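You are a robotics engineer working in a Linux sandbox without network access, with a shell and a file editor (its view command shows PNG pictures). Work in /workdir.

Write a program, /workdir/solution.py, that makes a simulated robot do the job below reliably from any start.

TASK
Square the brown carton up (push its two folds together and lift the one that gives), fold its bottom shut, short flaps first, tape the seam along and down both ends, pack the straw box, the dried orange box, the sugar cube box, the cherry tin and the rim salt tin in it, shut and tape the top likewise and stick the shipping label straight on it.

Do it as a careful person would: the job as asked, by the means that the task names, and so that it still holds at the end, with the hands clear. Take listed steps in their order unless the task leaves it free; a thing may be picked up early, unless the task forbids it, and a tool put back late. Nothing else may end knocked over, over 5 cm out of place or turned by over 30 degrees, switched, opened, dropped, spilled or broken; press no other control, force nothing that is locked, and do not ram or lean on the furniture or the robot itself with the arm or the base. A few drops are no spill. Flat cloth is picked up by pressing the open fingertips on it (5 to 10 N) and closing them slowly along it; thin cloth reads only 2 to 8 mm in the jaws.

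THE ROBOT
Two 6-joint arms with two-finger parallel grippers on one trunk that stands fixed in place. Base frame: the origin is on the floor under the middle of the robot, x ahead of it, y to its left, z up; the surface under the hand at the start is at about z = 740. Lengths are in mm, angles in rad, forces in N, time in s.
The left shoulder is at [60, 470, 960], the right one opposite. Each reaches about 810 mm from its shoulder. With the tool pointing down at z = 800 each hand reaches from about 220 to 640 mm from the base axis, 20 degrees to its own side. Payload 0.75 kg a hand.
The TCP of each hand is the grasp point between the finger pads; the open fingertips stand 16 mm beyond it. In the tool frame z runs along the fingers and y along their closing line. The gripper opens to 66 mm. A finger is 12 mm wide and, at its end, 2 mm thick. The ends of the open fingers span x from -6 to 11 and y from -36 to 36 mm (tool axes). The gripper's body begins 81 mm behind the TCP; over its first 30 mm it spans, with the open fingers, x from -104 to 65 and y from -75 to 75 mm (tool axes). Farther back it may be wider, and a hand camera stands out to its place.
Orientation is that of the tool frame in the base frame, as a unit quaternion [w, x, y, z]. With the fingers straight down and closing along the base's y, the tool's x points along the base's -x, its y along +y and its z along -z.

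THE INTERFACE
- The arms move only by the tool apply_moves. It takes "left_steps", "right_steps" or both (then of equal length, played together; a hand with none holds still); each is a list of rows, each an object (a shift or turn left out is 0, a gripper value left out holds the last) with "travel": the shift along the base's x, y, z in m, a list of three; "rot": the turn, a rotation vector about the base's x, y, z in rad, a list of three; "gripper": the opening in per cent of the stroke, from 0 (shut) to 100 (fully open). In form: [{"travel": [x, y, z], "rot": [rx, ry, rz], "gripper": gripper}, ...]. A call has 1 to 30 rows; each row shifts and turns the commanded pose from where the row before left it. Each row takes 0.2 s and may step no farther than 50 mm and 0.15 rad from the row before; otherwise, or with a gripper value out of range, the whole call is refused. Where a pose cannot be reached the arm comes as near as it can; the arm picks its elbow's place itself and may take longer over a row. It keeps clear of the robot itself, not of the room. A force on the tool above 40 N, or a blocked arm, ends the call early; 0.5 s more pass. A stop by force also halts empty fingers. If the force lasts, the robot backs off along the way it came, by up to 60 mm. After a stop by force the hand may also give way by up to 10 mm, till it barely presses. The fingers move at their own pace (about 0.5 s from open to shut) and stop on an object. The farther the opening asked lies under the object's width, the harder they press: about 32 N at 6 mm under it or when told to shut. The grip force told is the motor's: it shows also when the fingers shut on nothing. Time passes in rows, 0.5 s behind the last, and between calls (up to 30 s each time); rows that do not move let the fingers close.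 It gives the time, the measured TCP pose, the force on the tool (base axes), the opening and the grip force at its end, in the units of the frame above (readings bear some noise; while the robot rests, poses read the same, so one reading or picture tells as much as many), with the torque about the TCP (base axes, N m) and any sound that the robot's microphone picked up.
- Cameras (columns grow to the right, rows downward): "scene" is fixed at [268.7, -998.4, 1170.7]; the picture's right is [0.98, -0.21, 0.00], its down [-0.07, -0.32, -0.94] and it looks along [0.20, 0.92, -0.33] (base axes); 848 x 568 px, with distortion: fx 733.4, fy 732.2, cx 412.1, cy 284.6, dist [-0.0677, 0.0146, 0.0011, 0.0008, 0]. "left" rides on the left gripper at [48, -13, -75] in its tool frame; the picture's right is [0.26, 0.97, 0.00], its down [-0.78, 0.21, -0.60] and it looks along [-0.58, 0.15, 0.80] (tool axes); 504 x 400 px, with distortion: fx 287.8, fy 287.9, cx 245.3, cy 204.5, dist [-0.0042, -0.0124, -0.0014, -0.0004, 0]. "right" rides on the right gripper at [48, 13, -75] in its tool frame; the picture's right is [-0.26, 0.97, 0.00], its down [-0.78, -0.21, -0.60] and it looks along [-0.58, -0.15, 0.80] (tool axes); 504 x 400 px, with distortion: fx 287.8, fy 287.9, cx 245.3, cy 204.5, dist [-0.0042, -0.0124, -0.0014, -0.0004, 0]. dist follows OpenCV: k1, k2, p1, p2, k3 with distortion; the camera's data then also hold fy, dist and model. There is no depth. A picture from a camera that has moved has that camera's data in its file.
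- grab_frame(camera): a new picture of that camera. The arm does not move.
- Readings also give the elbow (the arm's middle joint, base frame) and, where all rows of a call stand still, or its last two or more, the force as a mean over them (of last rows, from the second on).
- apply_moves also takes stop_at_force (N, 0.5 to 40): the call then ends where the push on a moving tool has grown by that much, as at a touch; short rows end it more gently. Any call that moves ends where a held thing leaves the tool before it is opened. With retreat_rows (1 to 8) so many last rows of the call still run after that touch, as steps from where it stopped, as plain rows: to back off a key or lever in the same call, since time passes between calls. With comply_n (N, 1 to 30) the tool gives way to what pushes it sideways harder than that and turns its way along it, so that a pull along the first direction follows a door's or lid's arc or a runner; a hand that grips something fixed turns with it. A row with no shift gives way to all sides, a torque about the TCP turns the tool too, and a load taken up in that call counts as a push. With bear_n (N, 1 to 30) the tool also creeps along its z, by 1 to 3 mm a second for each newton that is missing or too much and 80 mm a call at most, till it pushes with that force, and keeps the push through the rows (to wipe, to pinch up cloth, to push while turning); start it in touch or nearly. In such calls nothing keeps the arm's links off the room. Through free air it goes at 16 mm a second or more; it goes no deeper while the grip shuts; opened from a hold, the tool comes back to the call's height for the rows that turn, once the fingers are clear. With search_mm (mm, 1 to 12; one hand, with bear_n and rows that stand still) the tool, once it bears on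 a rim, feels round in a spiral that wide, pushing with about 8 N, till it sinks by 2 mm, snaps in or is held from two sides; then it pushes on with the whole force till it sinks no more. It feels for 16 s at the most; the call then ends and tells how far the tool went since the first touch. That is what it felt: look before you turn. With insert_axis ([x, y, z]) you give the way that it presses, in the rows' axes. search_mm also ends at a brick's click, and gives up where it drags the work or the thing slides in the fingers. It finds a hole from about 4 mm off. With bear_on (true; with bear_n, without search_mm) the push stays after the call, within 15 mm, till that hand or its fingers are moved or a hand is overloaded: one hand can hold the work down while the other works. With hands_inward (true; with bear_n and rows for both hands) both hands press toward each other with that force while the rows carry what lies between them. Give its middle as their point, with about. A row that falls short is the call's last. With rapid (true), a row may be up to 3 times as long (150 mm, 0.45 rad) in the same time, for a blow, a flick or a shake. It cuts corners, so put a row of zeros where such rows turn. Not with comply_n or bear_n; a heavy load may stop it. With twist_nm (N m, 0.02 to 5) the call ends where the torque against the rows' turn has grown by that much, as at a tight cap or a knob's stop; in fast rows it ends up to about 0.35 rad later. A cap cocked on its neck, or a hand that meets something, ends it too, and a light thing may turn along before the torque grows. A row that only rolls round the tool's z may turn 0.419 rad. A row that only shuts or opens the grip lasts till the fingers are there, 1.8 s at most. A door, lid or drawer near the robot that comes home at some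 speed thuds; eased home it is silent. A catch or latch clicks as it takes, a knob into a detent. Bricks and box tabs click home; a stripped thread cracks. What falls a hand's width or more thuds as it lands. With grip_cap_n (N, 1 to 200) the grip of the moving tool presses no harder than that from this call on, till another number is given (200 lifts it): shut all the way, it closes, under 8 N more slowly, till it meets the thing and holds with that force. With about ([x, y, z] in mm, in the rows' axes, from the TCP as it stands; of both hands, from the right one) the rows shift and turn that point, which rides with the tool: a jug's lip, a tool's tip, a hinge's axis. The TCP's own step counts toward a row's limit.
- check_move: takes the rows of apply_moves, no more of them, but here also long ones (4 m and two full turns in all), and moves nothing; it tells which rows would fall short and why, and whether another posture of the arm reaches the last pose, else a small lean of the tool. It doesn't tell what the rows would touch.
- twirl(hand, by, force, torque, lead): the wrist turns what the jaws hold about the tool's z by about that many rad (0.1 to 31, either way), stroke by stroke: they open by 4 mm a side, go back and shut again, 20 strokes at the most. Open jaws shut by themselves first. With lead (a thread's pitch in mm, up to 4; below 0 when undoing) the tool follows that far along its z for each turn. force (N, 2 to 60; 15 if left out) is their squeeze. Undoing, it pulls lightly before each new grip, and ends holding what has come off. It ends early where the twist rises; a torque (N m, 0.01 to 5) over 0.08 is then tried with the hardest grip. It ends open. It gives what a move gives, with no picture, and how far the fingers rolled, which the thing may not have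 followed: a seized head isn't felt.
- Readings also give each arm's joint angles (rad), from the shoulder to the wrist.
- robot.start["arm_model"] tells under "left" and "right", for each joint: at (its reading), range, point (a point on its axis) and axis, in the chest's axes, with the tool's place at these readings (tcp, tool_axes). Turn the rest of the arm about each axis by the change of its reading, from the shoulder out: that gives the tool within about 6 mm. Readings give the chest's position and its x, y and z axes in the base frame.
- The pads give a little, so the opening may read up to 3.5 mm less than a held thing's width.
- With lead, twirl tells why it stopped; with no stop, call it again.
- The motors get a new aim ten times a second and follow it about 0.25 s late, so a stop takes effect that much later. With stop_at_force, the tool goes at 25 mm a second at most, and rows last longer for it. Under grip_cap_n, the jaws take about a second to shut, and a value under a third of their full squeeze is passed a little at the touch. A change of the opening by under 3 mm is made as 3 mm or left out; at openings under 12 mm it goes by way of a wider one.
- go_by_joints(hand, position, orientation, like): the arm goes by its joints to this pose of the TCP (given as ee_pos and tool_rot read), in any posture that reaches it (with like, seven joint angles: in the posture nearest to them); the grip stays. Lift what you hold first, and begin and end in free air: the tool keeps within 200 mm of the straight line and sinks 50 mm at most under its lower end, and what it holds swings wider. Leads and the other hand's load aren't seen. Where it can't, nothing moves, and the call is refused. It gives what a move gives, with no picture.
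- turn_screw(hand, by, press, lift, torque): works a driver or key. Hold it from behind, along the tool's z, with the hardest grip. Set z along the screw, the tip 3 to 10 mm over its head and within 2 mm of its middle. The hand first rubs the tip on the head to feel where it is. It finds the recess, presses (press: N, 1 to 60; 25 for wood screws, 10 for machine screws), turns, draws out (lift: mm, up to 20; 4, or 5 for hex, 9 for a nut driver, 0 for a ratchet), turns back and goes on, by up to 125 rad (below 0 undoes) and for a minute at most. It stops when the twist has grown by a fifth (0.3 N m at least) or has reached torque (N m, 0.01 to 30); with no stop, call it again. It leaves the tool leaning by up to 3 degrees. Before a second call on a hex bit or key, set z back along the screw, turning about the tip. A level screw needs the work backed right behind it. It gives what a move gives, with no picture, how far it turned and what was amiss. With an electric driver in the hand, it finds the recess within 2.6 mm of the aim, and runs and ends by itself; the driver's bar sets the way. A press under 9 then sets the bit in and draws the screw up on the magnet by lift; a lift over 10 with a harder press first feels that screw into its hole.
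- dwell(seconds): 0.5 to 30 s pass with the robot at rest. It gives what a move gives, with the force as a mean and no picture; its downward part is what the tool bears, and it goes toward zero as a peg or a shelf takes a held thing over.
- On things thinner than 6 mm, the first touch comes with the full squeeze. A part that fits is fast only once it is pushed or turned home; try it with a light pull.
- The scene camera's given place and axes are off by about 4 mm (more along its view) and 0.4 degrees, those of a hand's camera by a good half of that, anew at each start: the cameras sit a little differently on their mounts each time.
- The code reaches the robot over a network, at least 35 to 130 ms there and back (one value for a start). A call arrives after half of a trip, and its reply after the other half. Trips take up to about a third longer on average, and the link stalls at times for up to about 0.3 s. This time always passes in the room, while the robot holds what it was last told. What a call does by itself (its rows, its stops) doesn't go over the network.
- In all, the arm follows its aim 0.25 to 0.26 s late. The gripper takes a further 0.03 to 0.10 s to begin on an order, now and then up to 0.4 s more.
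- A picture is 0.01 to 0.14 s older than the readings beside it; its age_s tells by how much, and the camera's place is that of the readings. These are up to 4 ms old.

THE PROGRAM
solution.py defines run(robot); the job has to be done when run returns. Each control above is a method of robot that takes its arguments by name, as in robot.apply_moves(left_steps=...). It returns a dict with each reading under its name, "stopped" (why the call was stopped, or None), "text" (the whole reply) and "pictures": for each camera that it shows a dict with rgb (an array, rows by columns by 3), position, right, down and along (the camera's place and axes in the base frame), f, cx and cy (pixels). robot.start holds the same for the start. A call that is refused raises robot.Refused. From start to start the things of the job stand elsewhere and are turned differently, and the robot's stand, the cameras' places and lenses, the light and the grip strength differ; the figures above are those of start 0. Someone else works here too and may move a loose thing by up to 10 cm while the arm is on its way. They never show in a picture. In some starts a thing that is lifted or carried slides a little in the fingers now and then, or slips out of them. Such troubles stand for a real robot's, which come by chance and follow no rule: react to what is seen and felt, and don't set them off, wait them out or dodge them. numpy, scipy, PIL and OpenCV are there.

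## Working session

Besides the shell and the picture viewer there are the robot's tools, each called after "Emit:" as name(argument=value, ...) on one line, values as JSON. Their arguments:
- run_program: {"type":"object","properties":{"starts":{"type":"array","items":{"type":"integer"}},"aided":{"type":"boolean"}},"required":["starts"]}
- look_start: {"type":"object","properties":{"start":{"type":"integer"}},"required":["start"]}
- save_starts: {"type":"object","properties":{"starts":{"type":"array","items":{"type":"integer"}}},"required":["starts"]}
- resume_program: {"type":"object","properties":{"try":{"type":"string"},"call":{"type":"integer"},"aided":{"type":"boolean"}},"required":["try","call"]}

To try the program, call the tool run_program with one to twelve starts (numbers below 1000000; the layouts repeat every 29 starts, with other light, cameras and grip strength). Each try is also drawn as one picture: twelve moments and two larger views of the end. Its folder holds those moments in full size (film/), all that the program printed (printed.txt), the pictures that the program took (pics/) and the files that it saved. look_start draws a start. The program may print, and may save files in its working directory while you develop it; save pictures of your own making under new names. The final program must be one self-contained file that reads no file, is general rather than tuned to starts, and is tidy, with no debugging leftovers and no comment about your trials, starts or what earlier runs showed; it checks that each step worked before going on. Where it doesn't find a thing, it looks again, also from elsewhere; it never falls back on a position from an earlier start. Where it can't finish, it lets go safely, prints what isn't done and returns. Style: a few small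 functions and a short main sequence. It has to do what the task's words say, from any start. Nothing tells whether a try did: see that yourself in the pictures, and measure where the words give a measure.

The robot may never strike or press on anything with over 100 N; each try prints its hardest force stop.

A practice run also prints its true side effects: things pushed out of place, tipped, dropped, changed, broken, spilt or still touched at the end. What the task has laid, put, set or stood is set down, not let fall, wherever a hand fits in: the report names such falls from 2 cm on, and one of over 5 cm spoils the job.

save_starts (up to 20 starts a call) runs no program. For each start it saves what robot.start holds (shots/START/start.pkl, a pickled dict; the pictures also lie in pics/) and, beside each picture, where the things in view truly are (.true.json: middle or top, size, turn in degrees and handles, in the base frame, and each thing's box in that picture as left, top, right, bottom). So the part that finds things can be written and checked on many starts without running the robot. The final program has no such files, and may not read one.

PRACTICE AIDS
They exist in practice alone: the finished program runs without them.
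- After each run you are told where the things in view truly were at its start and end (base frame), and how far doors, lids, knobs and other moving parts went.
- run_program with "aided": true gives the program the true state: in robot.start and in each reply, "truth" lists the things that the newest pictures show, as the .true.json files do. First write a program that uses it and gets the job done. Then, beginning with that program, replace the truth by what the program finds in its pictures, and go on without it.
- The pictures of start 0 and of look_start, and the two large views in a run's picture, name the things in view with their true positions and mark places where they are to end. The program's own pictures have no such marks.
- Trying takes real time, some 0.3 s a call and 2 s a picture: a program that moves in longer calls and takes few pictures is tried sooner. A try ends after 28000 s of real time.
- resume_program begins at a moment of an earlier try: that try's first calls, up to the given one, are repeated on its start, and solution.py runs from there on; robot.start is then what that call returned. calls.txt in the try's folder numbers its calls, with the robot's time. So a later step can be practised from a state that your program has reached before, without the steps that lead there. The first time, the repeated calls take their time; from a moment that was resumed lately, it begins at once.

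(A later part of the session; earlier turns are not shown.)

```bash
cd /workdir && cat see.py
```

```text
from core import *
from operator import itemgetter, methodcaller


# ---------------------------------------------------------------- the things on the table

class Thing:
    """Something that lies on the table: how it looks, the room that it takes and where it was last seen."""

    def __init__(self, name, parts, colours, headings, span, bulk=None, least=0.3):
        self.name, self.colours, self.span, self.bulk, self.least = name, colours, span, bulk, least
        self.shapes = [(np.array(parts), headings)]
        self.parts, self.headings = self.shapes[0]
        self.pose, self.floor = None, 0

    @property
    def size(self):
        return np.ptp(self.parts, axis=(0, 1))

    def solids(self):
        return [(self.pose @ pose(centre), size) for centre, size in self.bulk or [(Z * self.size[2] / 2, self.size)]]

    @property
    def tumbled(self):
        return self.parts is not self.shapes[0][0]

    @property
    def round(self):
        return len(self.headings) == 1

    def rim(self, at):
        return apply(at, lattice(self.size * (-0.5, -0.5, 0.3), self.size * (0.5, 0.5, 0.3), 15))

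    def allowed(self, grid):
        """Where it may be: near its last place, or else within its span of y and short of the leaflet."""
        if self.pose is not None:
            return np.linalg.norm(grid - self.pose[:2, 3], axis=-1) < 140
        return (self.span[0] < grid[..., 1]) & (grid[..., 1] < self.span[1]) & (grid[..., 0] < self.span[2])

    def heading(self, seen, last):
        return (seen + 90) % 180 - 90

    def find(self, views, tumbled=False):
        """True if the pictures show it. Glare may hide its colour but for its edges, so its last place is tried too."""
        last = vec(0, 0, 0) if self.pose is None else vec(*self.pose[:2, 3], bearing(self.pose[:3, 0]))
        best = -1, None, None
        self.dbg = 0, last, 0
        for i, (parts, headings) in enumerate(self.shapes if tumbled else self.shapes[:1]):
            score, guess = search(views, parts, self.colours, headings, self.allowed)
            for start in [guess] * int(score > self.least - 0.05) + [last] * (self.pose is not None):
                place, matched = fit(layers(views, self.colours), lambda x: apply(on_table(*x, self.floor), parts),
                                     start, vec(30, 30, 30), (12, 6, 3, 3), 4)
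                if matched > self.least + 0.2 * (i > 0) and matched + score - 0.3 * (i > 0) > best[0]:
                    best = matched + score - 0.3 * (i > 0), place, (parts, headings); self.dbg = score, place, matched
        _, place, shape = best
        if shape:
            self.parts, self.headings = shape
            self.pose = on_table(*place[:2], self.heading(place[2], last[2]), self.floor)
        return shape is not None


class Item(Thing):
    """A box or a tin. Its slot tells where it goes, along and across the carton, and how the hand has to lean there."""

    def __init__(self, name, size, tint, slot):
        (length, width, height), headings = size, range(-90, 90, 10)
        if length == width:
            shapes = [(drum(0 * Z, width, height), [0]), (drum(0 * Z, width, height)[:, [0, 2, 1]], headings)]
        else:
            shapes = [(block(0 * Z, sides), headings) for sides in (size, (length, height, width), (width, height, length))]
        super().__init__(name, [], methodcaller("tinted", *tint), None, (-160, 720, 800))
        self.shapes = [(np.array([corners + Z * corners[:, 2].max()]), headings) for corners, headings in shapes]
        (self.parts, self.headings), self.tint, self.slot = self.shapes[0], np.array(tint), slot

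    def heading(self, seen, last):
        """Of those that look alike, the nearest to the last one."""
        return last if self.round else last + (seen - last + 90) % 180 - 90


def all_items():
    return [Item("straw box", (140, 36, 26), (-0.62, 0.2), (-40, -40, 15)),
            Item("dried orange box", (85, 52, 34), (1.14, 0.03), (-68, 40, 28)),
            Item("sugar cube box", (70, 46, 30), (-0.36, -0.4), (18, 40, 0)),
            Item("cherry tin", (52, 52, 40), (0.91, -0.54), (87, 48, -26)),
            Item("rim salt tin", (54, 54, 28), (0, 0.46), (66, -42, -14))]


def red(view):
    inside = ramp(-view.green, 0.08, 0.22) * ramp(view.bright, 22, 35)
    return inside, (1 - inside) * ramp(view.bright, 45, 60)


GUN_PARTS = np.array([np.tile(block((-88, -17, 0), (129, 19.5, 35.5)), (8, 1)), drum(vec(36.5, 9.5, 0), 108, 48)])


def tape_gun():
    bulk = [((-88, -17, 24), (130, 20, 48)), ((36, 9, 29), (100, 100, 58)), ((115, -35, 29), (80, 56, 58))]
    handle, hub = GUN_PARTS[0] + Z * 29, drum(vec(36.5, 9.5, 55), 74, 3)
    return Thing("tape gun", [handle, hub], red, range(-50, 51, 5), (-560, -150, 700), bulk, 0.55)


def paper(view):
    white = ramp(view.warm, 0.0, -0.1) * ramp(np.abs(view.green), 0.2, 0.1) * ramp(view.bright, 70, 110)
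    return white, 1 - white


LABEL = vec(114, 76, 0.2)


def shipping_label(flat):
    """It lies on its feeder, well to the right of the flat carton and of the leaflet behind that."""
    span, bulk = (flat[1, 3] - 640, flat[1, 3] - 280, 700), [((12, 0, 38), (138, 100, 76))]
    return Thing("shipping label", [block(Z * 75, LABEL)], paper, range(-60, 61, 5), span, bulk)


def aim_camera(arm, target, offsets, rolls=(0, -45, 45)):
    """Joint angles that show the target from the first of these offsets that the arm reaches."""
    for offset in offsets:
        for roll in rolls:
            tool = viewpoint(arm, target + offset, target, level(roll * arm.side))
            if ease(arm, [tool]) > 0.15:
                return arm.solve(tool)
    raise Failed(f"the {arm.name} camera cannot be aimed at {np.round(target)}")


def look_at(rig, arm, x, y):
    """A picture of this place on the table, from over the carton's height."""
    target = vec(x, y, TABLE)
    back = (arm.shoulder + X * 150 - target) * (1, 1, 0)
    rig.swing({arm: aim_camera(arm, target, [back * share + Z * 380 for share in np.arange(0.1, 1, 0.1)])}, {arm: STROKE})
    return rig.look(arm)


def seek(rig, thing, tumbled=False):
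    """Look straight at the thing, from where it was last seen or else from where it shows on its side of the table."""
    arm, last = rig.left if thing.span[1] > 0 else rig.right, thing.pose
    for spot in None, (450, 330), (580, 150), (600, 450), (350, 520), (330, 200), (560, -50), (350, -50):
        if spot:
            thing.pose, thing.floor, tumbled = None, 0, True
            thing.find([look_at(rig, arm, spot[0], spot[1] * arm.side)], True)
        views = []
        for by in [] if thing.pose is None else [(0, 0), (-45, 30), (-45, -30)]:
            views.append(look_at(rig, arm, *thing.pose[:2, 3] + by))
            expected = thing.pose
            if thing.find(views[-2:], tumbled) and gap(expected, thing.pose)[0] < 40:
                return
    thing.pose = last
    raise Failed(f"the {thing.name} was not found")


def gun_in_hand(rig):
    """The pose of the hand on the gun, from the amber roll and from the red handle beyond the fingers, which mirror it."""
    view = rig.look(rig.right)
    red, amber = ramp(-view.green, 0.12, 0.3), ramp(view.warm + view.green, 0.55, 0.9)
    beyond = np.arange(len(red))[:, None] < 0.35 * len(red)

    def grip(x):
        return pose(x[:3], turn(Z, x[3]) @ turn(Y, -x[4]) @ turn(X, 180))

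    x, matched = fit([(view, (red * beyond, (1 - red) * beyond), slice(1)), (view, (amber, 1 - amber), slice(1, 2))],
                     lambda x: apply(view.tool @ inverse(grip(x)), GUN_PARTS),
                     vec(-53, -16, -3, 0, 46), vec(8, 1, 4, 1, 10), (30, 15, 8, 4, 4))
    rig.dbg = x, matched
    if matched < 0.25 or not 25 < x[4] < 62:
        raise Failed("the tape gun does not sit well in the hand")
    return grip(x)


def label_at(rig, expected, pivot, droop):
    """The label's pose, from the left camera, if it were not bent down at the pivot by about this angle."""
    def placed(x):
        return expected @ pose(pivot + (*x[:2], 0), turn(Z, x[2]))

    for offset in (-130, 110, 230), (-60, 190, 220):
        rig.swing({rig.left: aim_camera(rig.left, expected[:3, 3], [offset + vec(-0.6, 1, 0) * more for more in (0, 40, 80)])},
                  {rig.left: STROKE})
        x, matched = fit(layers([rig.look(rig.left)], paper),
                         lambda x: apply(placed(x) @ pose(axes=turn(Y, x[3])), [block(-pivot, LABEL)]),
                         vec(0, 0, 0, droop), vec(5, 5, 6, 1 + droop / 6), (30, 15, 7, 3, 3), 4)
        rig.dbg = x, matched; print('label', x, matched)
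        if matched > 0.35:
            return placed(x) @ pose(-pivot)
    raise Failed("the shipping label is not where it should be")


OPEN, SHORT_SHUT, SHUT = (0, 0, 0, 0), (0, 78, 0, 78), (90, 90, 90, 90)
FLAP_STATES = [OPEN, (0, 0, 0, 78), (0, 78, 0, 0), SHORT_SHUT, (0, 80, 50, 80), (50, 80, 0, 80), (50, 80, 50, 80), SHUT]


def strays(span):
    """Shifts and turns by which the carton may have left its place."""
    shifts = range(-span, span + 1, 60)
    return [(dx, dy, 0) for dx in shifts for dy in shifts] + [(0, 0, turned) for turned in (-60, -30, 30, 60)]


def look_down(rig, arms, carton, back=60, aside=230):
    """Pictures of the carton, each from over its arm's side of it."""
    offsets = [vec(-back - more, aside + more, 330) for more in (0, 50, 100)]
    rig.swing({arm: aim_camera(arm, carton[:3, 3], offsets * vec(1, arm.side, 1)) for arm in arms}, {arm: STROKE for arm in arms})
    return [rig.look(arm) for arm in arms]


def locate(rig, guess, upper=OPEN, arms=None, squares=(90,)):
    """Look at the carton. Returns its pose, the angle at its folds and the state of the flaps at its z end."""
    lying, arms, views = guess[2, 1] > 0.5, arms or rig.arms, []
    lower = [90 * (guess[2, 3] < TABLE + 70 and not lying)] * 4

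    def placed(x):
        height = TABLE + BOARD + WIDTH / 2 * sin(x[3]) if lying else guess[2, 3]
        return pose((*guess[:2, 3] + x[:2], height), turn(Z, x[2]) @ guess[:3, :3])

    def shape(x):
        return apply(placed(x), carton_parts(x[3], lower, x[4:]))

    def fitted(*start):
        return fit(layers(views, View.cardboard), shape, vec(*start), vec(30, 30, 10, 10, 4, 4, 4, 4), (30, 15, 7, 3, 3), 9)

    for lookers, back, aside, span in (arms, 60, 230, 60), (arms[-1:], 130, 120, 60), (arms, -20, 290, 120):
        views += look_down(rig, lookers, guess, back, aside)
        if len(views) > 1:
            x, matched = fitted(0, 0, 0, squares[0], *upper)
            if matched < 0.62:
                x, matched = max((fitted(*stray, square, *upper) for square in squares for stray in strays(span)), key=itemgetter(1))
            flaps = max(FLAP_STATES, key=lambda state: overlap(views, View.cardboard, shape(np.r_[x[:4], state])))
            if flaps != upper and not lying:
                x, matched = fitted(*x[:4], *flaps)
            rig.dbg = x, matched
            if matched > 0.5:
                return placed(x), x[3], flaps
    raise Failed("the carton was not found where it should be")


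def bare_stretches(rig, carton):
    """Whether the right end, the seam and the left end lack tape anywhere: there they look like the board beside them."""
    def bare(views, line):
        points = apply(carton, np.array(line)[:, None] + np.outer((-14, -9, 9, 14, -40, -34, 34, 40), Y))
        shades = np.array([[view.sample(image, points) for image in (view.warm, np.log(view.bright))] for view in views]); print('  tape', *np.round((shades[..., :4].mean(3) - shades[..., 4:].mean(3)).max(0), 2))
        return np.linalg.norm(shades[..., :4].mean(3) - shades[..., 4:].mean(3), axis=1).max(0).min() < 0.08

    def end(arm):
        line = [(arm.side * (LENGTH / 2 + BOARD), 0, ON_BOTTOM - down) for down in (12, 21, 30)]
        offsets = [turn(Z, -aslant) @ carton[:3, 0] * arm.side * 230 + Z * 200 for aslant in (50, 57, 64, 71)]
        rig.swing({arm: aim_camera(arm, apply(carton, line[1]), offsets, (0, 90))})
        view = rig.look(arm)
        park(rig, arm)
        return bare([view], line)

    seam = bare(look_down(rig, rig.arms, carton), [(along, 0, ON_BOTTOM) for along in range(-110, 111, 10)])
    return end(rig.right), seam, end(rig.left)


def shows_inside(rig, carton, item):
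    """True if the item's colour shows in the open carton. Paled by glare it counts too, unless it then looks like cardboard."""
    tints = [1.15 * item.tint] + [0.4 * item.tint - (0.12, 0)] * int(abs(item.tint[1]) > 0.1)
    floor = apply(carton, lattice((-115, -80, -20), (115, 80, -20), 3))
    for along in item.slot[0], -60, 60:
        target = apply(carton, (along, 0, 0))
        back = unit((rig.left.shoulder - target) * (1, 1, 0))
        rig.swing({rig.left: aim_camera(rig.left, target, [back * by + Z * 330 for by in range(40, 200, 30)])}, {rig.left: STROKE})
        view = rig.look(rig.left)
        share = max((view.sample(view.tinted(*tint)[0], floor) > 0.9).mean() for tint in tints)
        print('  inside', item.name, round(share, 3))
        if share > 0.01:
            return True
    return False


# ---------------------------------------------------------------- reach and room

def stretch(arm, tool):
    return np.linalg.norm(apply(tool, -Z * HAND) - arm.shoulder)


def ease(arm, poses):
    """How far (rad, or dm of reach) the arm stays from its limits on the way through these poses."""
    margin, last = 1, None
    for tool in poses:
        found = [q for q in arm.solutions(tool, 0) if q[4] > 0]
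        if not found or last is not None and np.abs(found[0] - last).max() > 2:
            return -1
        last = found[0]
        margin = min(margin, (605 - stretch(arm, tool)) / 100, last[4] - 0.1,
                     *(last - arm.offset - LOW), *(HIGH - last + arm.offset))
    return margin


def easiest(arm, ways, enough=0.3):
    """The first of these lists of poses that the arm follows with ease, or else the easiest."""
    return max(ways, key=lambda poses: min(enough, ease(arm, poses)))


def higher(arm, tool, height, reach=592):
    """So much higher, and nearer to the shoulder where the arm would not reach."""
    out = apply(tool, -Z * HAND) + Z * height - arm.shoulder
    excess = np.linalg.norm(out[:2]) - np.sqrt(max(reach ** 2 - out[2] ** 2, 0))
    return shifted(tool, Z * height - unit(out * (1, 1, 0)) * max(excess, 0))


def lattice(low, high, spacing=25):
    axes = [np.linspace(a, b, int(np.ceil((b - a) / spacing)) + 1) for a, b in zip(low, high)]
    return np.stack(np.meshgrid(*axes), -1).reshape(-1, 3)


PLATFORM = pose((32, 0, 683)), (348, 1600, 348)      # that the arms stand on, and the margin that the robot keeps
HAND_BODY = np.vstack([lattice((-22, -75, -105), (22, 75, -78), 27), lattice((45, -30, -97), (65, 30, -75), 30),
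                       lattice((-104, -22, -135), (-60, 22, -97), 22), lattice((-30, -30, -225), (30, 30, -105), 60)])
FINGER = np.array([(x, y, z) for z, xs, thick in ((16, (-1.2, 8.6), 2), (5, (-4, 11), 7), (-6, (-7, 13), 12),
                                                  (-28, (-17, 20), 17), (-50, (-27, 27), 20)) for x in xs for y in (0, thick)])


def hand_at(tool, opening):
    finger = FINGER + Y * opening / 2
    return apply(tool, np.vstack([HAND_BODY, finger, finger * (1, -1, 1)]))


def clearance(points, solids):
    """The least distance from the points to the boxes, each a pose and a size; below 0 inside one."""
    least = 1000
    for centre, size in solids:
        beyond = np.abs(apply(inverse(centre), points)) - np.divide(size, 2)
        least = min(least, (np.linalg.norm(np.maximum(beyond, 0), axis=-1) + np.minimum(beyond.max(-1), 0)).min())
    return least
```

```bash
cd /workdir && cat steps.py
```

```text
from see import *
from contextlib import suppress
from itertools import product


# ---------------------------------------------------------------- squaring the carton and standing it up

def pusher(contact, push, lean, up=Z):
    """The fingers side by side, their tips at contact, leaning from -up towards push."""
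    axes = axes_from(push * sin(lean) - up * cos(lean), x=push * cos(lean) + up * sin(lean))
    return pose(contact, axes) @ pose((-np.interp(lean, (80, 100), (8.6, -1.2)), 0, -16))


def at_left_fold(arm, fold, square, press, lift=0, lean=24):
    """The shut fingers against the left fold, or so much higher on the wall."""
    contact = apply(fold, (0, -press, lift + np.interp(square, (10, 25, 45), (4, 6, 9))))
    push = min(bearing(-fold[:3, 1]), bearing(contact - arm.shoulder) - 30)
    return pusher(contact, level(push), lean + np.interp(square, (60, 85), (0, 5)))


def at_right_fold(fold, square, press, hover=10, deepest=40):
    """One fingertip behind the right fold, the other finger over the carton."""
    tilt = np.interp(square, (15, 45, 85, 120), (20, 30, 30, 22))
    below = min(STROKE * sin(tilt) - BOARD - hover, np.interp(square, (6, 60), (0.5, 40)), deepest)
    corner = vec(0, -LENGTH - WIDTH * cos(square) - BOARD * sin(square), BOARD + WIDTH * sin(square))
    tip = corner + vec(0, press + below * min(cos(square) / sin(square), 0.25), -below)
    swivel, pitch = np.interp(square, (45, 85), (-45, -35)), np.interp(square, (45, 85, 120), (10, 5, -20))
    axes = turn(Z, swivel) @ turn(X, tilt) @ turn(Y, pitch) @ turn(X, 180)
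    return fold @ pose(tip, axes) @ pose((1.2, -STROKE / 2, -16))


def on_top(contact, push, lean):
    """The fingertips side by side on a level face, leaning towards push."""
    return pose(contact, axes_from(push * sin(lean) - Z * cos(lean), x=-push)) @ pose((-8.6, 0, -16))


def both(rig, pairs, **options):
    return rig.move(dict(zip(rig.arms, zip(*pairs))), **options)


def lying(square):
    """The carton's middle, from its left fold on the table."""
    return pose((0, -LENGTH / 2 - WIDTH / 2 * cos(square), BOARD + WIDTH / 2 * sin(square)), LYING)


def fold_way(rig, fold, first):
    """Where the left fold is to be at each angle: it slides just so far that both hands reach."""
    def slid(square, by):
        return fold @ pose(-Y * by * np.interp(cos(square), (cos(85), cos(np.clip(first, 35, 80))), (1, 0)))

    slide = min(range(0, 171, 10), key=lambda by: max(stretch(rig.left, at_left_fold(rig.left, slid(85, by), 85, 0)),
                                                      stretch(rig.right, at_right_fold(slid(85, by), 135, 0)), 572))
    return lambda square: slid(square, slide)


def feel_down(rig, arm, tool, force=7):
    """Come down in small steps till the tool presses on something. Returns how far above the given pose its goal then is."""
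    rig.go(arm, shifted(tool, Z * 6), speed=30)
    free = rig.force(arm)[2]
    for height in np.arange(4, -12, -1.7):
        rig.go(arm, shifted(tool, Z * height))
        if rig.force(arm)[2] > free + force:
            break
    return height


def reach_folds(rig, fold, first, room):
    """Bring the hands beside the folds. The right one comes from over the carton, and edges the gun aside if it lacks room."""
    left, right = rig.arms
    way = [(at_left_fold(left, fold, first, -gap, lift), shifted(at_right_fold(fold, first, press if first < 20 else -12), Z * up))
           for gap, lift, press, up in ((10, 26, 20, 18), (4, 16, min(room, 6) - 22, 12), (0, 12, -12, 2))]
    above(rig, dict(zip(rig.arms, way[0])), 120, {left: 0, right: STROKE})
    both(rig, way[:1])
    both(rig, way[1:], speed=40)
    rig.settle(left, right, within=1.5)


def break_open(rig, fold, attempt):
    """Push the flat carton's folds together, lift the right one till the creases have given, and let it sink back.

    It gives only to a push in line with its creases, so the left fingertips stand on the table.
    The right fingertip lodges in the fold's notch, and comes free only when the carton rests."""
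    left, right = rig.arms
    across, force, higher_by = fold(0)[:3, 1], min(18 + 1.5 * attempt, 22), (0, 1.5, -1.5)[attempt % 3]

    def hands(square, press=0, lift=0):
        return (at_left_fold(left, fold(square), square, press, table + lift + np.interp(square, (10, 25), (0, 3))),
                shifted(at_right_fold(fold(square), square, press, deepest=12), Z * higher_by))

    def squeeze(force):
        return {left: -across * 0.9 * force, right: across * force}

    table = feel_down(rig, left, at_left_fold(left, fold(0), 2, 0))
    both(rig, [hands(2)], speed=40); rig.angles(f'down {table}')
    rig.bear(squeeze(force), 5)
    both(rig, map(hands, (6, 10)), speed=25)
    both(rig, map(hands, (15, 20, 25)), speed=50, loads=squeeze(0.7 * force)); rig.angles('25')
    both(rig, map(hands, (30, 35)), speed=70, loads=squeeze(10)); rig.angles('35'); rig.show(); print('apart', across @ (left.tool - left.goal - right.tool + right.goal)[:3, 3])
    if abs(across @ (left.tool - left.goal - right.tool + right.goal)[:3, 3]) > 11.5:
        both(rig, [hands(square, lift=6) for square in (25, 10, 4)], speed=70, loads=squeeze(0))
        raise Failed("the carton's folds did not give")
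    both(rig, [hands(40, 2), hands(45, 3)], speed=70, loads=squeeze(0))
    both(rig, [hands(square, 3) for square in range(50, 86, 5)], speed=70); rig.angles('85'); rig.show('', right)
    rig.call("dwell", seconds=2)
    rig.go(right, *(at_right_fold(fold(85), square, -2, deepest=9) for square in range(80, 39, -5)), speed=70); rig.angles('back')
    both(rig, [(at_left_fold(left, fold(85), 45, -8, 6), at_right_fold(fold(85), 42, -12, 40))], speed=50)


def overbend(rig, fold, first):
    """Push the half open carton so far past square that it springs back to it."""
    left, right = rig.arms
    end = fold(85)
    both(rig, [(at_left_fold(left, fold(a), a, 3 * (a > first)), at_right_fold(fold(a), a, 3 * (a > first)))
               for a in np.linspace(first, 85, 9)], speed=70); rig.angles('85'); rig.show('', right)
    rig.go(right, at_right_fold(end, 85, 2, -7), speed=40)
    rig.go(left, at_left_fold(left, end, 85, -7, 4), at_left_fold(left, end, 85, 0, 45, 44), speed=60)
    both(rig, [(at_left_fold(left, end, a, 50 * cos(a) - 2, 45, 44), at_right_fold(end, a, 3, -7))
               for a in range(90, 106, 5)], speed=50); rig.angles('105')
    rig.go(left, shifted(left.goal, end[:3, 1] * 130 + Z * 100))
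    rig.go(right, *(at_right_fold(end, a, 0, -7) for a in range(110, 136, 5)), speed=70); rig.angles('135'); rig.show('', right)
    rig.call("dwell", seconds=11)
    rig.go(right, *(at_right_fold(end, a, -2, -3) for a in range(130, 89, -5)), speed=70)
    rig.go(right, at_right_fold(end, 90, -10, 60), speed=40)


def open_further(rig, carton, first, attempt, gun):
    """Take the carton from flat to half open, or from there to square. Returns where it should then be."""
    left, right = rig.arms

    def room(fold):
        return clearance(hand_at(at_right_fold(fold(0), first, -12), STROKE), gun.solids())

    def merit(fold):
        return min(0.2, (room(fold) + 5) / 75, ease(right, [at_right_fold(fold(a), a, 0) for a in (first, 45, 85, 135)]),
                   ease(left, [at_left_fold(left, fold(a), a, 0) for a in (first, 45, 85)]))

    fold = carton @ inverse(lying(first))
    ways = {along: fold_way(rig, fold @ pose((along, 5, TABLE - fold[2, 3])), first) for along in (0, -15, 15, -30)}
    along, fold = max(ways.items(), key=lambda way: merit(way[1]))
    reach_folds(rig, fold(0), first, room(fold))
    if first < 20:
        break_open(rig, fold, attempt)
    else:
        overbend(rig, fold, first)
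    above(rig, {arm: arm.goal for arm in rig.arms}, 60)
    return fold(85) @ pose(-X * along) @ lying(42 if first < 20 else 90)


def on_wall(carton, normal, up, lean, gap=0, at=(0, 0, 0)):
    """The open fingertips on the wall with this outward normal, the hand leaning towards up (carton's axes)."""
    reach = abs(normal @ vec(LENGTH, WIDTH, 0)) / 2 + BOARD + gap
    return carton @ pusher(normal * reach + at, -normal, lean, up)


def roll_over(rig, hands, path, inward):
    """Press the carton between both hands, which hold only when nearly level, and take it through the air along the path.

    The right hand's open fingertips roll it, and the left one's shut tips are the pivot."""
    start, end, raised = path[0], path[-1], [shifted(at, Z * (TABLE + 180 - at[2, 3])) for at in path]

    def squeeze(at, force):
        return {arm: at[:3, :3] @ inward * arm.side * force for arm in rig.arms}

    above(rig, dict(zip(rig.arms, hands(start, 22))), 150, {rig.left: 0, rig.right: STROKE}); rig.angles('above')
    both(rig, [hands(start, 22), hands(start, 10)])
    rig.settle(*rig.arms); rig.angles('near')
    both(rig, [hands(start)], speed=30)
    rig.bear(squeeze(start, 13)); rig.angles('grip')
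    both(rig, [hands(raised[0])], speed=80); rig.angles('lifted'); rig.show()
    for half in np.array_split(raised[1:], 2):
        both(rig, map(hands, half), loads=squeeze(half[-1], 13)); rig.angles('turned')
    both(rig, [hands(shifted(end, -Z * 2))], speed=50); rig.angles('down'); rig.show()
    rig.bear(squeeze(end, 0))
    both(rig, [hands(end, 25), hands(shifted(end, Z * 170), 40)]); rig.angles('free')


def pivot(point):
    return pusher(point, level(-90), 105, -Z)


def nudge(rig, carton, by):
    """Push the lying carton so far to the left."""
    start, end = (on_wall(carton, -X, Y, 45, gap) for gap in (20, -by))
    above(rig, {rig.right: start}, 150, {rig.right: STROKE})
    rig.go(rig.right, start)
    rig.go(rig.right, end, shifted(end, carton[:3, 0] * -20), speed=50)
    lift(rig, rig.right, 150)


def at_ends(carton, gap=0):
    """Both hands high up on the lying carton's short walls."""
    at = vec(0, 51, -10)
    return pivot(apply(carton, at + X * (LENGTH / 2 + BOARD + gap))), on_wall(carton, -X, unit(Y - Z), 77, gap, at)


def stood(carton):
    """The pose of the carton that stands on its top flaps, in its own axes."""
    return carton @ pose(axes=turn(Z, -90) @ LYING @ turn(X, 90))


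def stand_up(rig, start, end):
    last = stood(end) @ pose(axes=turn(X, -90))
    path = [between(start, last, share) @ pose(axes=turn(X, 90 * share)) for share in np.linspace(0, 1, 11)]
    roll_over(rig, at_ends, path, -X)


def at_sides(grip, gap=0):
    """Both hands on the long walls, round an axis through grip."""
    slant = turn(Y, -30)
    return (pivot(apply(grip, -Y * (WIDTH / 2 + BOARD + gap) - slant[:, 0] * 20)),
            on_wall(grip, Y, slant[:, 2], 90 - 13 * grip[2, :3] @ slant[:, 2], gap))


def end_over_end(start, end):
    first, last = start @ pose(-Z * 26), end @ pose(Z * 26)
    return [between(first, last, share) @ pose(axes=turn(Y, 180 * share)) for share in np.linspace(0, 1, 13)]


def standing(x, y, heading, height):
    """The carton's middle, x towards its left end and z up."""
    return on_table(x, y, heading + 90, height)


def above(rig, tools, height=120, grips=None):
    rig.swing({arm: arm.solve(higher(arm, tool, height)) for arm, tool in tools.items()}, grips)


def hinge_of(carton, normal):
    """The middle of the upper hinge of the wall with this outward normal (carton's axes)."""
    return apply(carton, normal * (abs(normal @ vec(LENGTH, WIDTH, 0)) + BOARD) / 2 + Z * HINGE_HEIGHTS[int(abs(normal[0]))])


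def on_flap(carton, normal, angle, axes, gap=0):
    """The shut fingertips on the outer face of a short flap that is folded in by this angle."""
    outward = carton[:3, :3] @ normal
    face = outward * cos(angle) + Z * sin(angle)
    contact = hinge_of(carton, normal) + (Z * cos(angle) - outward * sin(angle)) * 62 + face * (BOARD / 2 + gap)
    return pose(contact, axes) @ pose((-3.7 + 4.9 * np.clip(4 * face @ axes[:, 0], -1, 1), 0, -16))


def folding(arm, carton):
    """The poses by which a hand folds in its short flap."""
    normal = X * arm.side
    inward = carton[:3, :3] @ -normal

    def way(lean, roll):
        axes = axes_from(inward * sin(lean) - Z * cos(lean), x=inward * roll)
        start = on_flap(carton, normal, 0, axes, 22)
        return [shifted(start, Z * 50), start] + [on_flap(carton, normal, a, axes) for a in np.linspace(0, 130, 15)]

    return easiest(arm, [way(lean, roll) for lean in (20, 10) for roll in (1, -1)], 0.2)


def fold_short_flaps(rig, carton):
    """Both at once, so that the carton doesn't slide, and so far in that they stay nearly shut."""
    ways = {arm: folding(arm, carton) for arm in rig.arms}
    above(rig, {arm: way[0] for arm, way in ways.items()}, 0, {arm: 0 for arm in rig.arms}); rig.angles('above')
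    rig.move({arm: way[1:2] for arm, way in ways.items()})
    rig.settle(*rig.arms); rig.angles('near')
    rig.move({arm: way[2:] for arm, way in ways.items()}, speed=70); rig.angles('fold')
    rig.call("dwell", seconds=8)
    rig.move({arm: [way[-4], way[-6], higher(arm, way[-6], 130)] for arm, way in ways.items()}); rig.angles('off')


def wedge(arm, carton):
    """The poses by which the open fingers go between the short flaps, and so hold both down."""
    along, across = carton[:3, 0], carton[:3, 1]

    def way(lean):
        axes = axes_from(-across * sin(20) - along * sin(lean) - Z * cos(20) * cos(lean), x=across)
        tips = carton[:3, 3] - across * 17 - along * 0.6 * lean + Z * (HINGE_HEIGHTS[1] - 19 - 0.2 * lean)
        tool = pose(tips, axes) @ pose((-3.7, 0, -16))
        return [higher(arm, tool @ pose(-Z * 60), 60), shifted(tool, Z * 50), tool]

    return easiest(arm, [way(lean) for lean in (0, 15, 28)])


def dragging(arm, carton, along):
    """The poses by which level fingers, lying on a long flap's edge, draw it shut in steps of 5 degrees."""
    inward = carton[:3, 1] * arm.side

    def way(askew):
        def on_edge(angle):
            edge = hinge_of(carton, Y * -arm.side) + carton[:3, 0] * along + (Z * cos(angle) + inward * sin(angle)) * FLAP
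            axes = pusher(edge, turn(Z, askew) @ inward, np.interp(angle, (10, 45, 90), (82, 73, 63)))[:3, :3]
            return pose(edge + Z * BOARD / 2 * sin(angle), axes) @ pose((8, 0, 8))

        shutting = [on_edge(angle) for angle in range(0, 91, 5)]
        return [shifted(shutting[0], Z * 50), shifted(shutting[0], Z * 12), *shutting]

    return easiest(arm, [way(askew) for askew in (20, 35, 50)])


def fold_long_flaps(rig, carton, flaps):
    """Shut one over the short flaps, then the other. The left hand stays on the seam."""
    left, right = rig.arms
    hold, first, second = wedge(right, carton), dragging(left, carton, 90), dragging(right, carton, -40)
    if any(flaps[::2]):
        hold = [hold[0], *[higher(right, hold[1], 70)] * 2]
    above(rig, {right: hold[0], left: first[0]}, 0, {right: STROKE, left: 0}); rig.angles('above')
    rig.move({right: hold[1:2], left: first[1:2]})
    rig.settle(left, right)
    rig.go(right, hold[2], speed=60); rig.angles('wedged')
    press(rig, left, first[2], 9)
    rig.go(left, *first[3:10], speed=50); rig.angles('drag')
    rig.go(right, hold[1], hold[0])
    rig.go(left, *first[10:], speed=50); rig.angles('first shut')
    helping = pose(apply(carton, (-30, -18, ON_BOTTOM)), hold[2][:3, :3]) @ pose((-8.6, 0, -16))
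    rig.go(right, shifted(helping, Z * 12), grip=20)
    press(rig, right, helping, 7); rig.angles('helping')
    hold_down(rig, shifted(first[-1], carton[:3, 1] * -42), 7); rig.angles('aside')
    lift(rig, right, 130)
    above(rig, {right: second[0]}, 0, {right: 0})
    rig.go(right, second[1])
    press(rig, right, second[2], 9)
    rig.go(right, *second[3:10], speed=50); rig.angles('drag')
    rig.go(right, *second[10:], speed=50); rig.angles('second shut')
    hold_down(rig, holding_seam(carton, 50), 12); rig.angles('clamped'); rig.show('',left)
    lift(rig, right, 120)
    rig.angles('off')


def holding_seam(carton, along):
    """The left hand lying low, its fingertips over the seam."""
    return pusher(apply(carton, (along, 15, ON_BOTTOM + 4)), turn(Z, 30) @ carton[:3, 1], 66)


def press(rig, arm, tool, force):
    """From just above, come down on something and push on it."""
    rig.settle(arm, within=2)
    rig.go(arm, tool, speed=25)
    rig.bear({arm: -Z * force}, 3)


def lift(rig, arm, height=14):
    rig.bear({arm: 0 * Z}, 2)
    rig.go(arm, higher(arm, arm.goal, min(height, 40)), higher(arm, arm.goal, height))


def hold_down(rig, tool, force, **options):
    """Shift the left hand to this pose on the carton's top, and press there."""
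    lift(rig, rig.left)
    rig.go(rig.left, shifted(tool, Z * 14), **options)
    press(rig, rig.left, tool, force)


def swivel(rig, start, end):
    """Pinch a standing flap and slide the carton round by it."""
    def way(arm, along, lean, roll):
        axes = turn(Y, lean) @ turn(Z, roll) @ DOWN
        depth = np.interp(abs(lean), (20, 33), (35, 17))      # a leaning hand's cameras come near the flap's edge
        grip = inverse(start) @ pose(hinge_of(start, Y * -arm.side), start[:3, :3]) @ pose((along, 0, FLAP - depth), axes)
        held = [between(start, end, t) @ grip for t in np.linspace(0, 1, 7)]
        return [shifted(held[0], Z * 70), *held, shifted(held[-1], Z * 70)]

    options = [(arm, easiest(arm, [way(arm, along, lean, roll) for lean in (0, 20, -20, 33, -33)
                                   for along in (0, 45, -45, 90, -90) for roll in (0, 180)])) for arm in rig.arms]
    arm, poses = max(options, key=lambda option: ease(*option))
    above(rig, {arm: poses[0]}, 0, {arm: 40})
    rig.go(arm, poses[1])
    rig.settle(arm)
    rig.grip(arm, 0); rig.angles(f'pinched {rig.width(arm)}')
    rig.go(arm, *poses[2:-1], speed=90)
    rig.settle(arm); rig.angles('swivelled')
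    rig.grip(arm, 40)
    rig.go(arm, poses[-1]); rig.angles('let go')


# ---------------------------------------------------------------- the tape gun

ROLLER, NOSE, HANDLE = vec(142, -50, 0), vec(153, -50, -27), vec(-44, -17, -12)      # x to its nose, z up as it lies
HANG, GUN_WEIGHT = 40, 4


def gun_grip(pitch):
    """The hand on the gun's handle, leaning towards the handle's end."""
    return pose(HANDLE, turn(Y, -pitch) @ turn(X, 180)) @ pose(-Z * 10)


def tipping(arm, gun):
    """The gun is too heavy to be held level. So the hand lets it swivel on its nose, then draws it back and steeper."""
    def way(askew, draw):
        lying = gun @ pose(HANDLE + Z * 29, turn(Z, askew)) @ pose(-HANDLE)
        swivelling = [lying @ pose(NOSE, turn(Y, a)) @ pose(-NOSE) @ gun_grip(12 + a) for a in np.linspace(0, HANG - 12, 5)]
        steeper = [lying @ pose(NOSE - X * draw * a, turn(Y, HANG - 12 + a)) @ pose(-NOSE) @ gun_grip(HANG) for a in (9, 18, 26)]
        return [shifted(swivelling[0], Z * 45), *swivelling, *steeper, higher(arm, steeper[-1], 60)]

    return easiest(arm, [way(askew, draw) for draw in (2.5, 4, 5.5) for askew in (0, 4, -4, 8, -8, 12, -12, 15, -15)], 0.12)


def turning_round(arm, tool):
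    """The poses that take the gun, as it was picked up, high over the table and round until it hangs."""
    spin = np.sign(arm.solve(tool)[5])
    start = bearing(tool[:3, 1]) + 90
    return [higher(arm, tool, 45)] + [
        pose((400, -420, 1080), turn(Z, start + (57 + 180 * spin - start) * t) @ turn(Y, 52 + 38 * t) @ gun_grip(HANG)[:3, :3])
        for t in np.linspace(0.2, 1, 9)]


def take_gun(rig, gun):
    """Lift the gun off the table, and turn it till it hangs from the hand."""
    arm = rig.right
    way = tipping(arm, gun.pose)
    above(rig, {arm: way[0]}, 100, {arm: 46})
    rig.go(arm, way[0])
    rig.settle(arm)
    rig.go(arm, way[1], speed=50)
    rig.settle(arm)
    rig.grip(arm, 0, grip_cap_n=13); rig.gun('gripped')
    if not has_gun(rig):
        raise Failed("the fingers missed the tape gun's handle")
    rig.go(arm, *way[2:6], speed=60, loads={arm: Z * GUN_WEIGHT / 2})
    rig.grip(arm, 0, grip_cap_n=200); rig.gun('tight')
    rig.go(arm, *way[6:], speed=80, loads={arm: Z * GUN_WEIGHT}); rig.gun('lifted')
    rig.go(arm, *turning_round(arm, way[-1])); rig.gun('hanging')


def has_gun(rig):
    return 15 < rig.width(rig.right) < 32


def put_gun_back(rig, place):
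    """Take the gun high up from wherever the hand has it, and lay it down there."""
    arm = rig.right
    way = tipping(arm, place)
    high = turning_round(arm, way[-1])
    over_flaps = 140 * (arm.goal[1, 3] > -300)
    raised = higher(arm, arm.goal, max(0, high[-1][2, 3] + over_flaps - arm.goal[2, 3]), 580)
    rig.go(arm, raised, speed=70, loads={arm: Z * GUN_WEIGHT})
    rig.swing({arm: arm.solve(shifted(high[-1], Z * over_flaps), arm.q)}, speed=120)
    rig.go(arm, *high[::-1], way[-1]); rig.gun('back')
    rig.go(arm, *(shifted(tool, Z * 18) for tool in way[8:5:-1]), way[5], speed=80); rig.gun('nose down')
    rig.grip(arm, 0, grip_cap_n=13)
    rig.go(arm, *way[4:1:-1], shifted(way[1], Z * 2), speed=50, loads={arm: 0 * Z}); rig.gun('lying')
    rig.grip(arm, 46, grip_cap_n=200)
    rig.go(arm, way[0], higher(arm, way[0], 100)); rig.gun('let go')


END = LENGTH / 2 + BOARD + 12      # the roller's middle when it is on an end wall


def taping(carton, grip, along, down, lean):
    """The hand that has the roller so far along the seam and down from the top, and the handle leaning ahead."""
    axes = turn(Y, lean) @ np.column_stack([-Z, -X, Y])
    return carton @ pose((along, 0, ON_BOTTOM - down), axes) @ pose(-ROLLER) @ grip


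def tape_seam(rig, carton, grip, bare):
    """Up the right end, along the seam and down the left end, where the tape parts as the gun leaves.

    Tape is heard to rip off the roll as it sticks, so an end that is bare is rolled harder till that is heard."""
    left, right = rig.arms

    def roll(stages, push=0 * Z, speed=50):
        way = [higher(right, taping(carton, grip, *stage), 0, 599) for stage in stages]
        lever = apply(way[-1] @ inverse(grip), ROLLER) - way[-1][:3, 3]
        rig.go(right, *way, speed=speed, loads={right: np.r_[push + Z * GUN_WEIGHT, np.cross(lever, push)]}); rig.tp(carton, stages[-1])

    def allow_for_slip():
        nonlocal grip
        with suppress(Failed):
            grip = gun_in_hand(rig); print('again', rig.dbg)

    def on_end(side, rips, last, *runs):
        """The roller would catch on the carton's edge, so it begins each run from outside."""
        inward = carton[:3, 0] * -side
        for force, run in product((6.5, 9, 12), runs):
            roll([(side * (END + 12), *last)] * 2)
            if side < 0 and force > 7:
                allow_for_slip()
            roll([(side * (END + 12), *run[0])], speed=80)
            rig.settle(right, within=2)
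            roll([(side * END, *run[0])] * 5, inward * force)
            given = np.clip(inward @ (right.tool - right.goal)[:3, 3] - 4, 0, 10)      # by the gun, in a weak grip
            if side < 0:
                rig.heard = ""      # the first press may only have met the other seam's tape
            roll([(side * (END - given), *stage) for stage in run], inward * force)
            last = run[-1]
            if run is runs[-1] and rig.heard.count("rip") >= rips * bare[1 + side]:
                return

    hanging, clear = right.goal, min(55, carton[2, 3] + ON_BOTTOM - TABLE - 135)
    rig.bear({left: -Z * 12}, 2)
    rig.go(right, shifted(taping(carton, grip, -END - 25, clear, 14), carton[:3, 1] * 140))
    roll([(-END - 22, clear, 14), (-END - 16, 55, 11)], speed=120)
    on_end(-1, 1, (55, 11), [(55, 11), (28, 11), (9, 15)])
    roll([(-END, -12, 22), (-END + 12, -18, 23), (-102, -15, 24)])
    allow_for_slip()
    roll([(-102, -15, 24)])
    roll([(-102, -12, 24)] * 3, -Z * 7)
    roll([(-60, -12, 26)], -Z * 7)
    hold_down(rig, shifted(holding_seam(carton, 20), carton[:3, 1] * -70), 12)
    roll([(0, -12, 32), (123, -12, 53)], -Z * 7, 60)
    roll([(END - 6, -19, 54), (END + 12, -12, 55)])
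    rig.heard = ""
    on_end(1, 2, (-12, 55), [(0, 55)], [(13, 55)], [(30, 55), (60, 55)])
    roll([(END + 10, 60, 46), (END + 24, 56, 33), (END + 26, -35, 24)], speed=80)
    rig.go(right, higher(right, right.goal, 15, 572), speed=35)      # near full stretch, a quick move reads as a great force
    rig.go(right, shifted(hanging, Z * (right.goal[2, 3] + 20 - hanging[2, 3]))); print('rips', 'snap' in rig.heard)


# ---------------------------------------------------------------- packing

FLOOR = -HINGE_HEIGHTS[1] + BOARD / 2


def item_grip(item, pitch, tilt=0):
    """The pads on the item's sides, the hand leaning towards its camera by pitch and sideways by tilt."""
    return pose(Z * (item.size[2] - 10), turn(X, tilt) @ turn(Y, pitch) @ turn(X, 180)) @ pose((-3.5, 0, -8))


def opening(item):
    return min(STROKE, item.size[1] + 20)


def lifting(arm, tool):
    """The poses by which the hand comes to a grasp, and lifts what it took higher than the carton."""
    return [tool @ pose(-Z * 130), tool @ pose(-Z * 35), tool, *(higher(arm, tool, height) for height in (50, 130, 225))]


def yaws(item):
    return range(0, 360, 20) if item.round else (0, 180)


def swept(arm, item, way):
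    """Points of the hand along its way, and of the forearm at the grasp."""
    wrist = apply(way[2], -Z * HAND)
    forearm = wrist - Z * 25 + np.outer((50, 100, 150), unit(arm.shoulder + Z * 100 - wrist))
    return np.vstack([hand_at(tool, opening(item)) for tool in way[:5]] + [forearm])


def stowing(arm, carton, item):
    """The poses that lower an item to its slot. The hand only just fits between the long flaps, so it tilts to a lane."""
    along, across, pitch = item.slot
    half, side = item.size[1] / 2, np.sign(across)
    tilt = np.degrees(np.arcsin(across / (item.size[2] - 5 + 100 * cos(pitch))))
    tool = carton @ pose((along, across - side * half, FLOOR + 2), turn(X, tilt)) @ pose(Y * side * half) @ item_grip(item, pitch)
    rail = tool @ pose(-Z * 92)
    entry = pose(rail[:3, 3] - carton[:3, 0] * 0.25 * along, carton[:3, :3] @ item_grip(item, max(pitch, 0))[:3, :3])
    inside = [shifted(between(entry, rail, share) @ pose(Z * 92), Z * height) for share, height in ((0, 105), (1, 40), (1, 0))]
    return [higher(arm, inside[0], 120), higher(arm, inside[0], 50), *inside]


def upright_solid(carton):
    return pose((*carton[:2, 3], TABLE + 95), carton[:3, :3]), (LENGTH + 12, WIDTH + 12, 190)


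# ---------------------------------------------------------------- the label

PINCH = vec(15 - LABEL[0] / 2, 0, 0)      # where the fingertips hold the label, from its middle
STIFF, LOOSE = 23, 76      # beyond them, so much of it stays straight and so much hangs
STEEP, DROOP = 52, 58      # the hand's pitch when it lays the label, and the label's


def label_grip(askew, pitch):
    """One finger under the label's edge and one over it, pointing along it and down."""
    return pose(PINCH, turn(Y, pitch) @ turn(Z, askew) @ np.column_stack([Y, Z, X])) @ pose((-3.7, 0, -16))


def label_spot(carton, along):
    """Where the label belongs: on one flap, along the seam."""
    return carton @ pose((along, 42, ON_BOTTOM))


def peeling(arm, label, askew, pitch):
    """The poses by which the hand comes to the label's free edge, and lifts it off the feeder."""
    tool = label @ pose(Z * 75) @ label_grip(askew, pitch)
    return [higher(arm, tool @ pose(-Z * 36), 130), tool @ pose(-Z * 36), tool, shifted(tool, Z * 80), higher(arm, tool, 170)]


def laying(arm, spot, grip):
    """The poses that swing the hanging label down about its far edge, and draw the hand away."""
    arc = [spot @ pose((STIFF * (1 - cos(STEEP)) + LOOSE * (1 - cos(a)), 0, STIFF * sin(STEEP) + LOOSE * sin(a) + a / 12)) @ grip
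           for a in np.linspace(DROOP + 4, 0, 8)]
    clear = shifted(arc[-1], -spot[:3, 0] * 30 + Z * 4)
    return [higher(arm, arc[0], 25), *arc, clear, higher(arm, clear, 40), higher(arm, clear, 130)]


def dabbing(spot, along):
    return on_top(apply(spot, X * along), turn(Z, -20) @ -spot[:3, 0], 42)


def peel_label(rig, way):
    arm = rig.right
    above(rig, {arm: way[0]}, 0, {arm: 28})
    rig.go(arm, way[1])
    rig.settle(arm)
    rig.go(arm, way[2], speed=40)
    rig.settle(arm)
    rig.grip(arm, 0); rig.lab('pinched')
    rig.go(arm, *way[3:], speed=60); rig.lab('peeled')


def lay_label(rig, spot, grip):
    """Lay the label down, hold it with the left hand while the right one comes free, and press it on all along."""
    left, right = rig.arms
    way = laying(right, spot, grip)

    def dab(opening, *alongs):
        for along in alongs:
            hold_down(rig, dabbing(spot, along), 8, grip=opening); rig.lab('dabbed')

    above(rig, {left: dabbing(spot, 42)}, 130, {left: 44})
    rig.go(right, way[1])
    rig.settle(right)
    rig.go(right, *way[2:-3], speed=40); rig.lab('laid'); rig.show('', left)
    dab(44, 42, 20, 0)
    rig.go(right, right.goal @ pose(Y * 5), grip=13); rig.lab('opened')
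    rig.go(right, *way[-3:-1], speed=30); rig.lab('drawn'); rig.show('', left)
    rig.go(right, way[-1])
    park(rig, right)
    dab(44, -24, -44)
    dab(6, -44, -15, 15, 44)
    lift(rig, left, 120)
```

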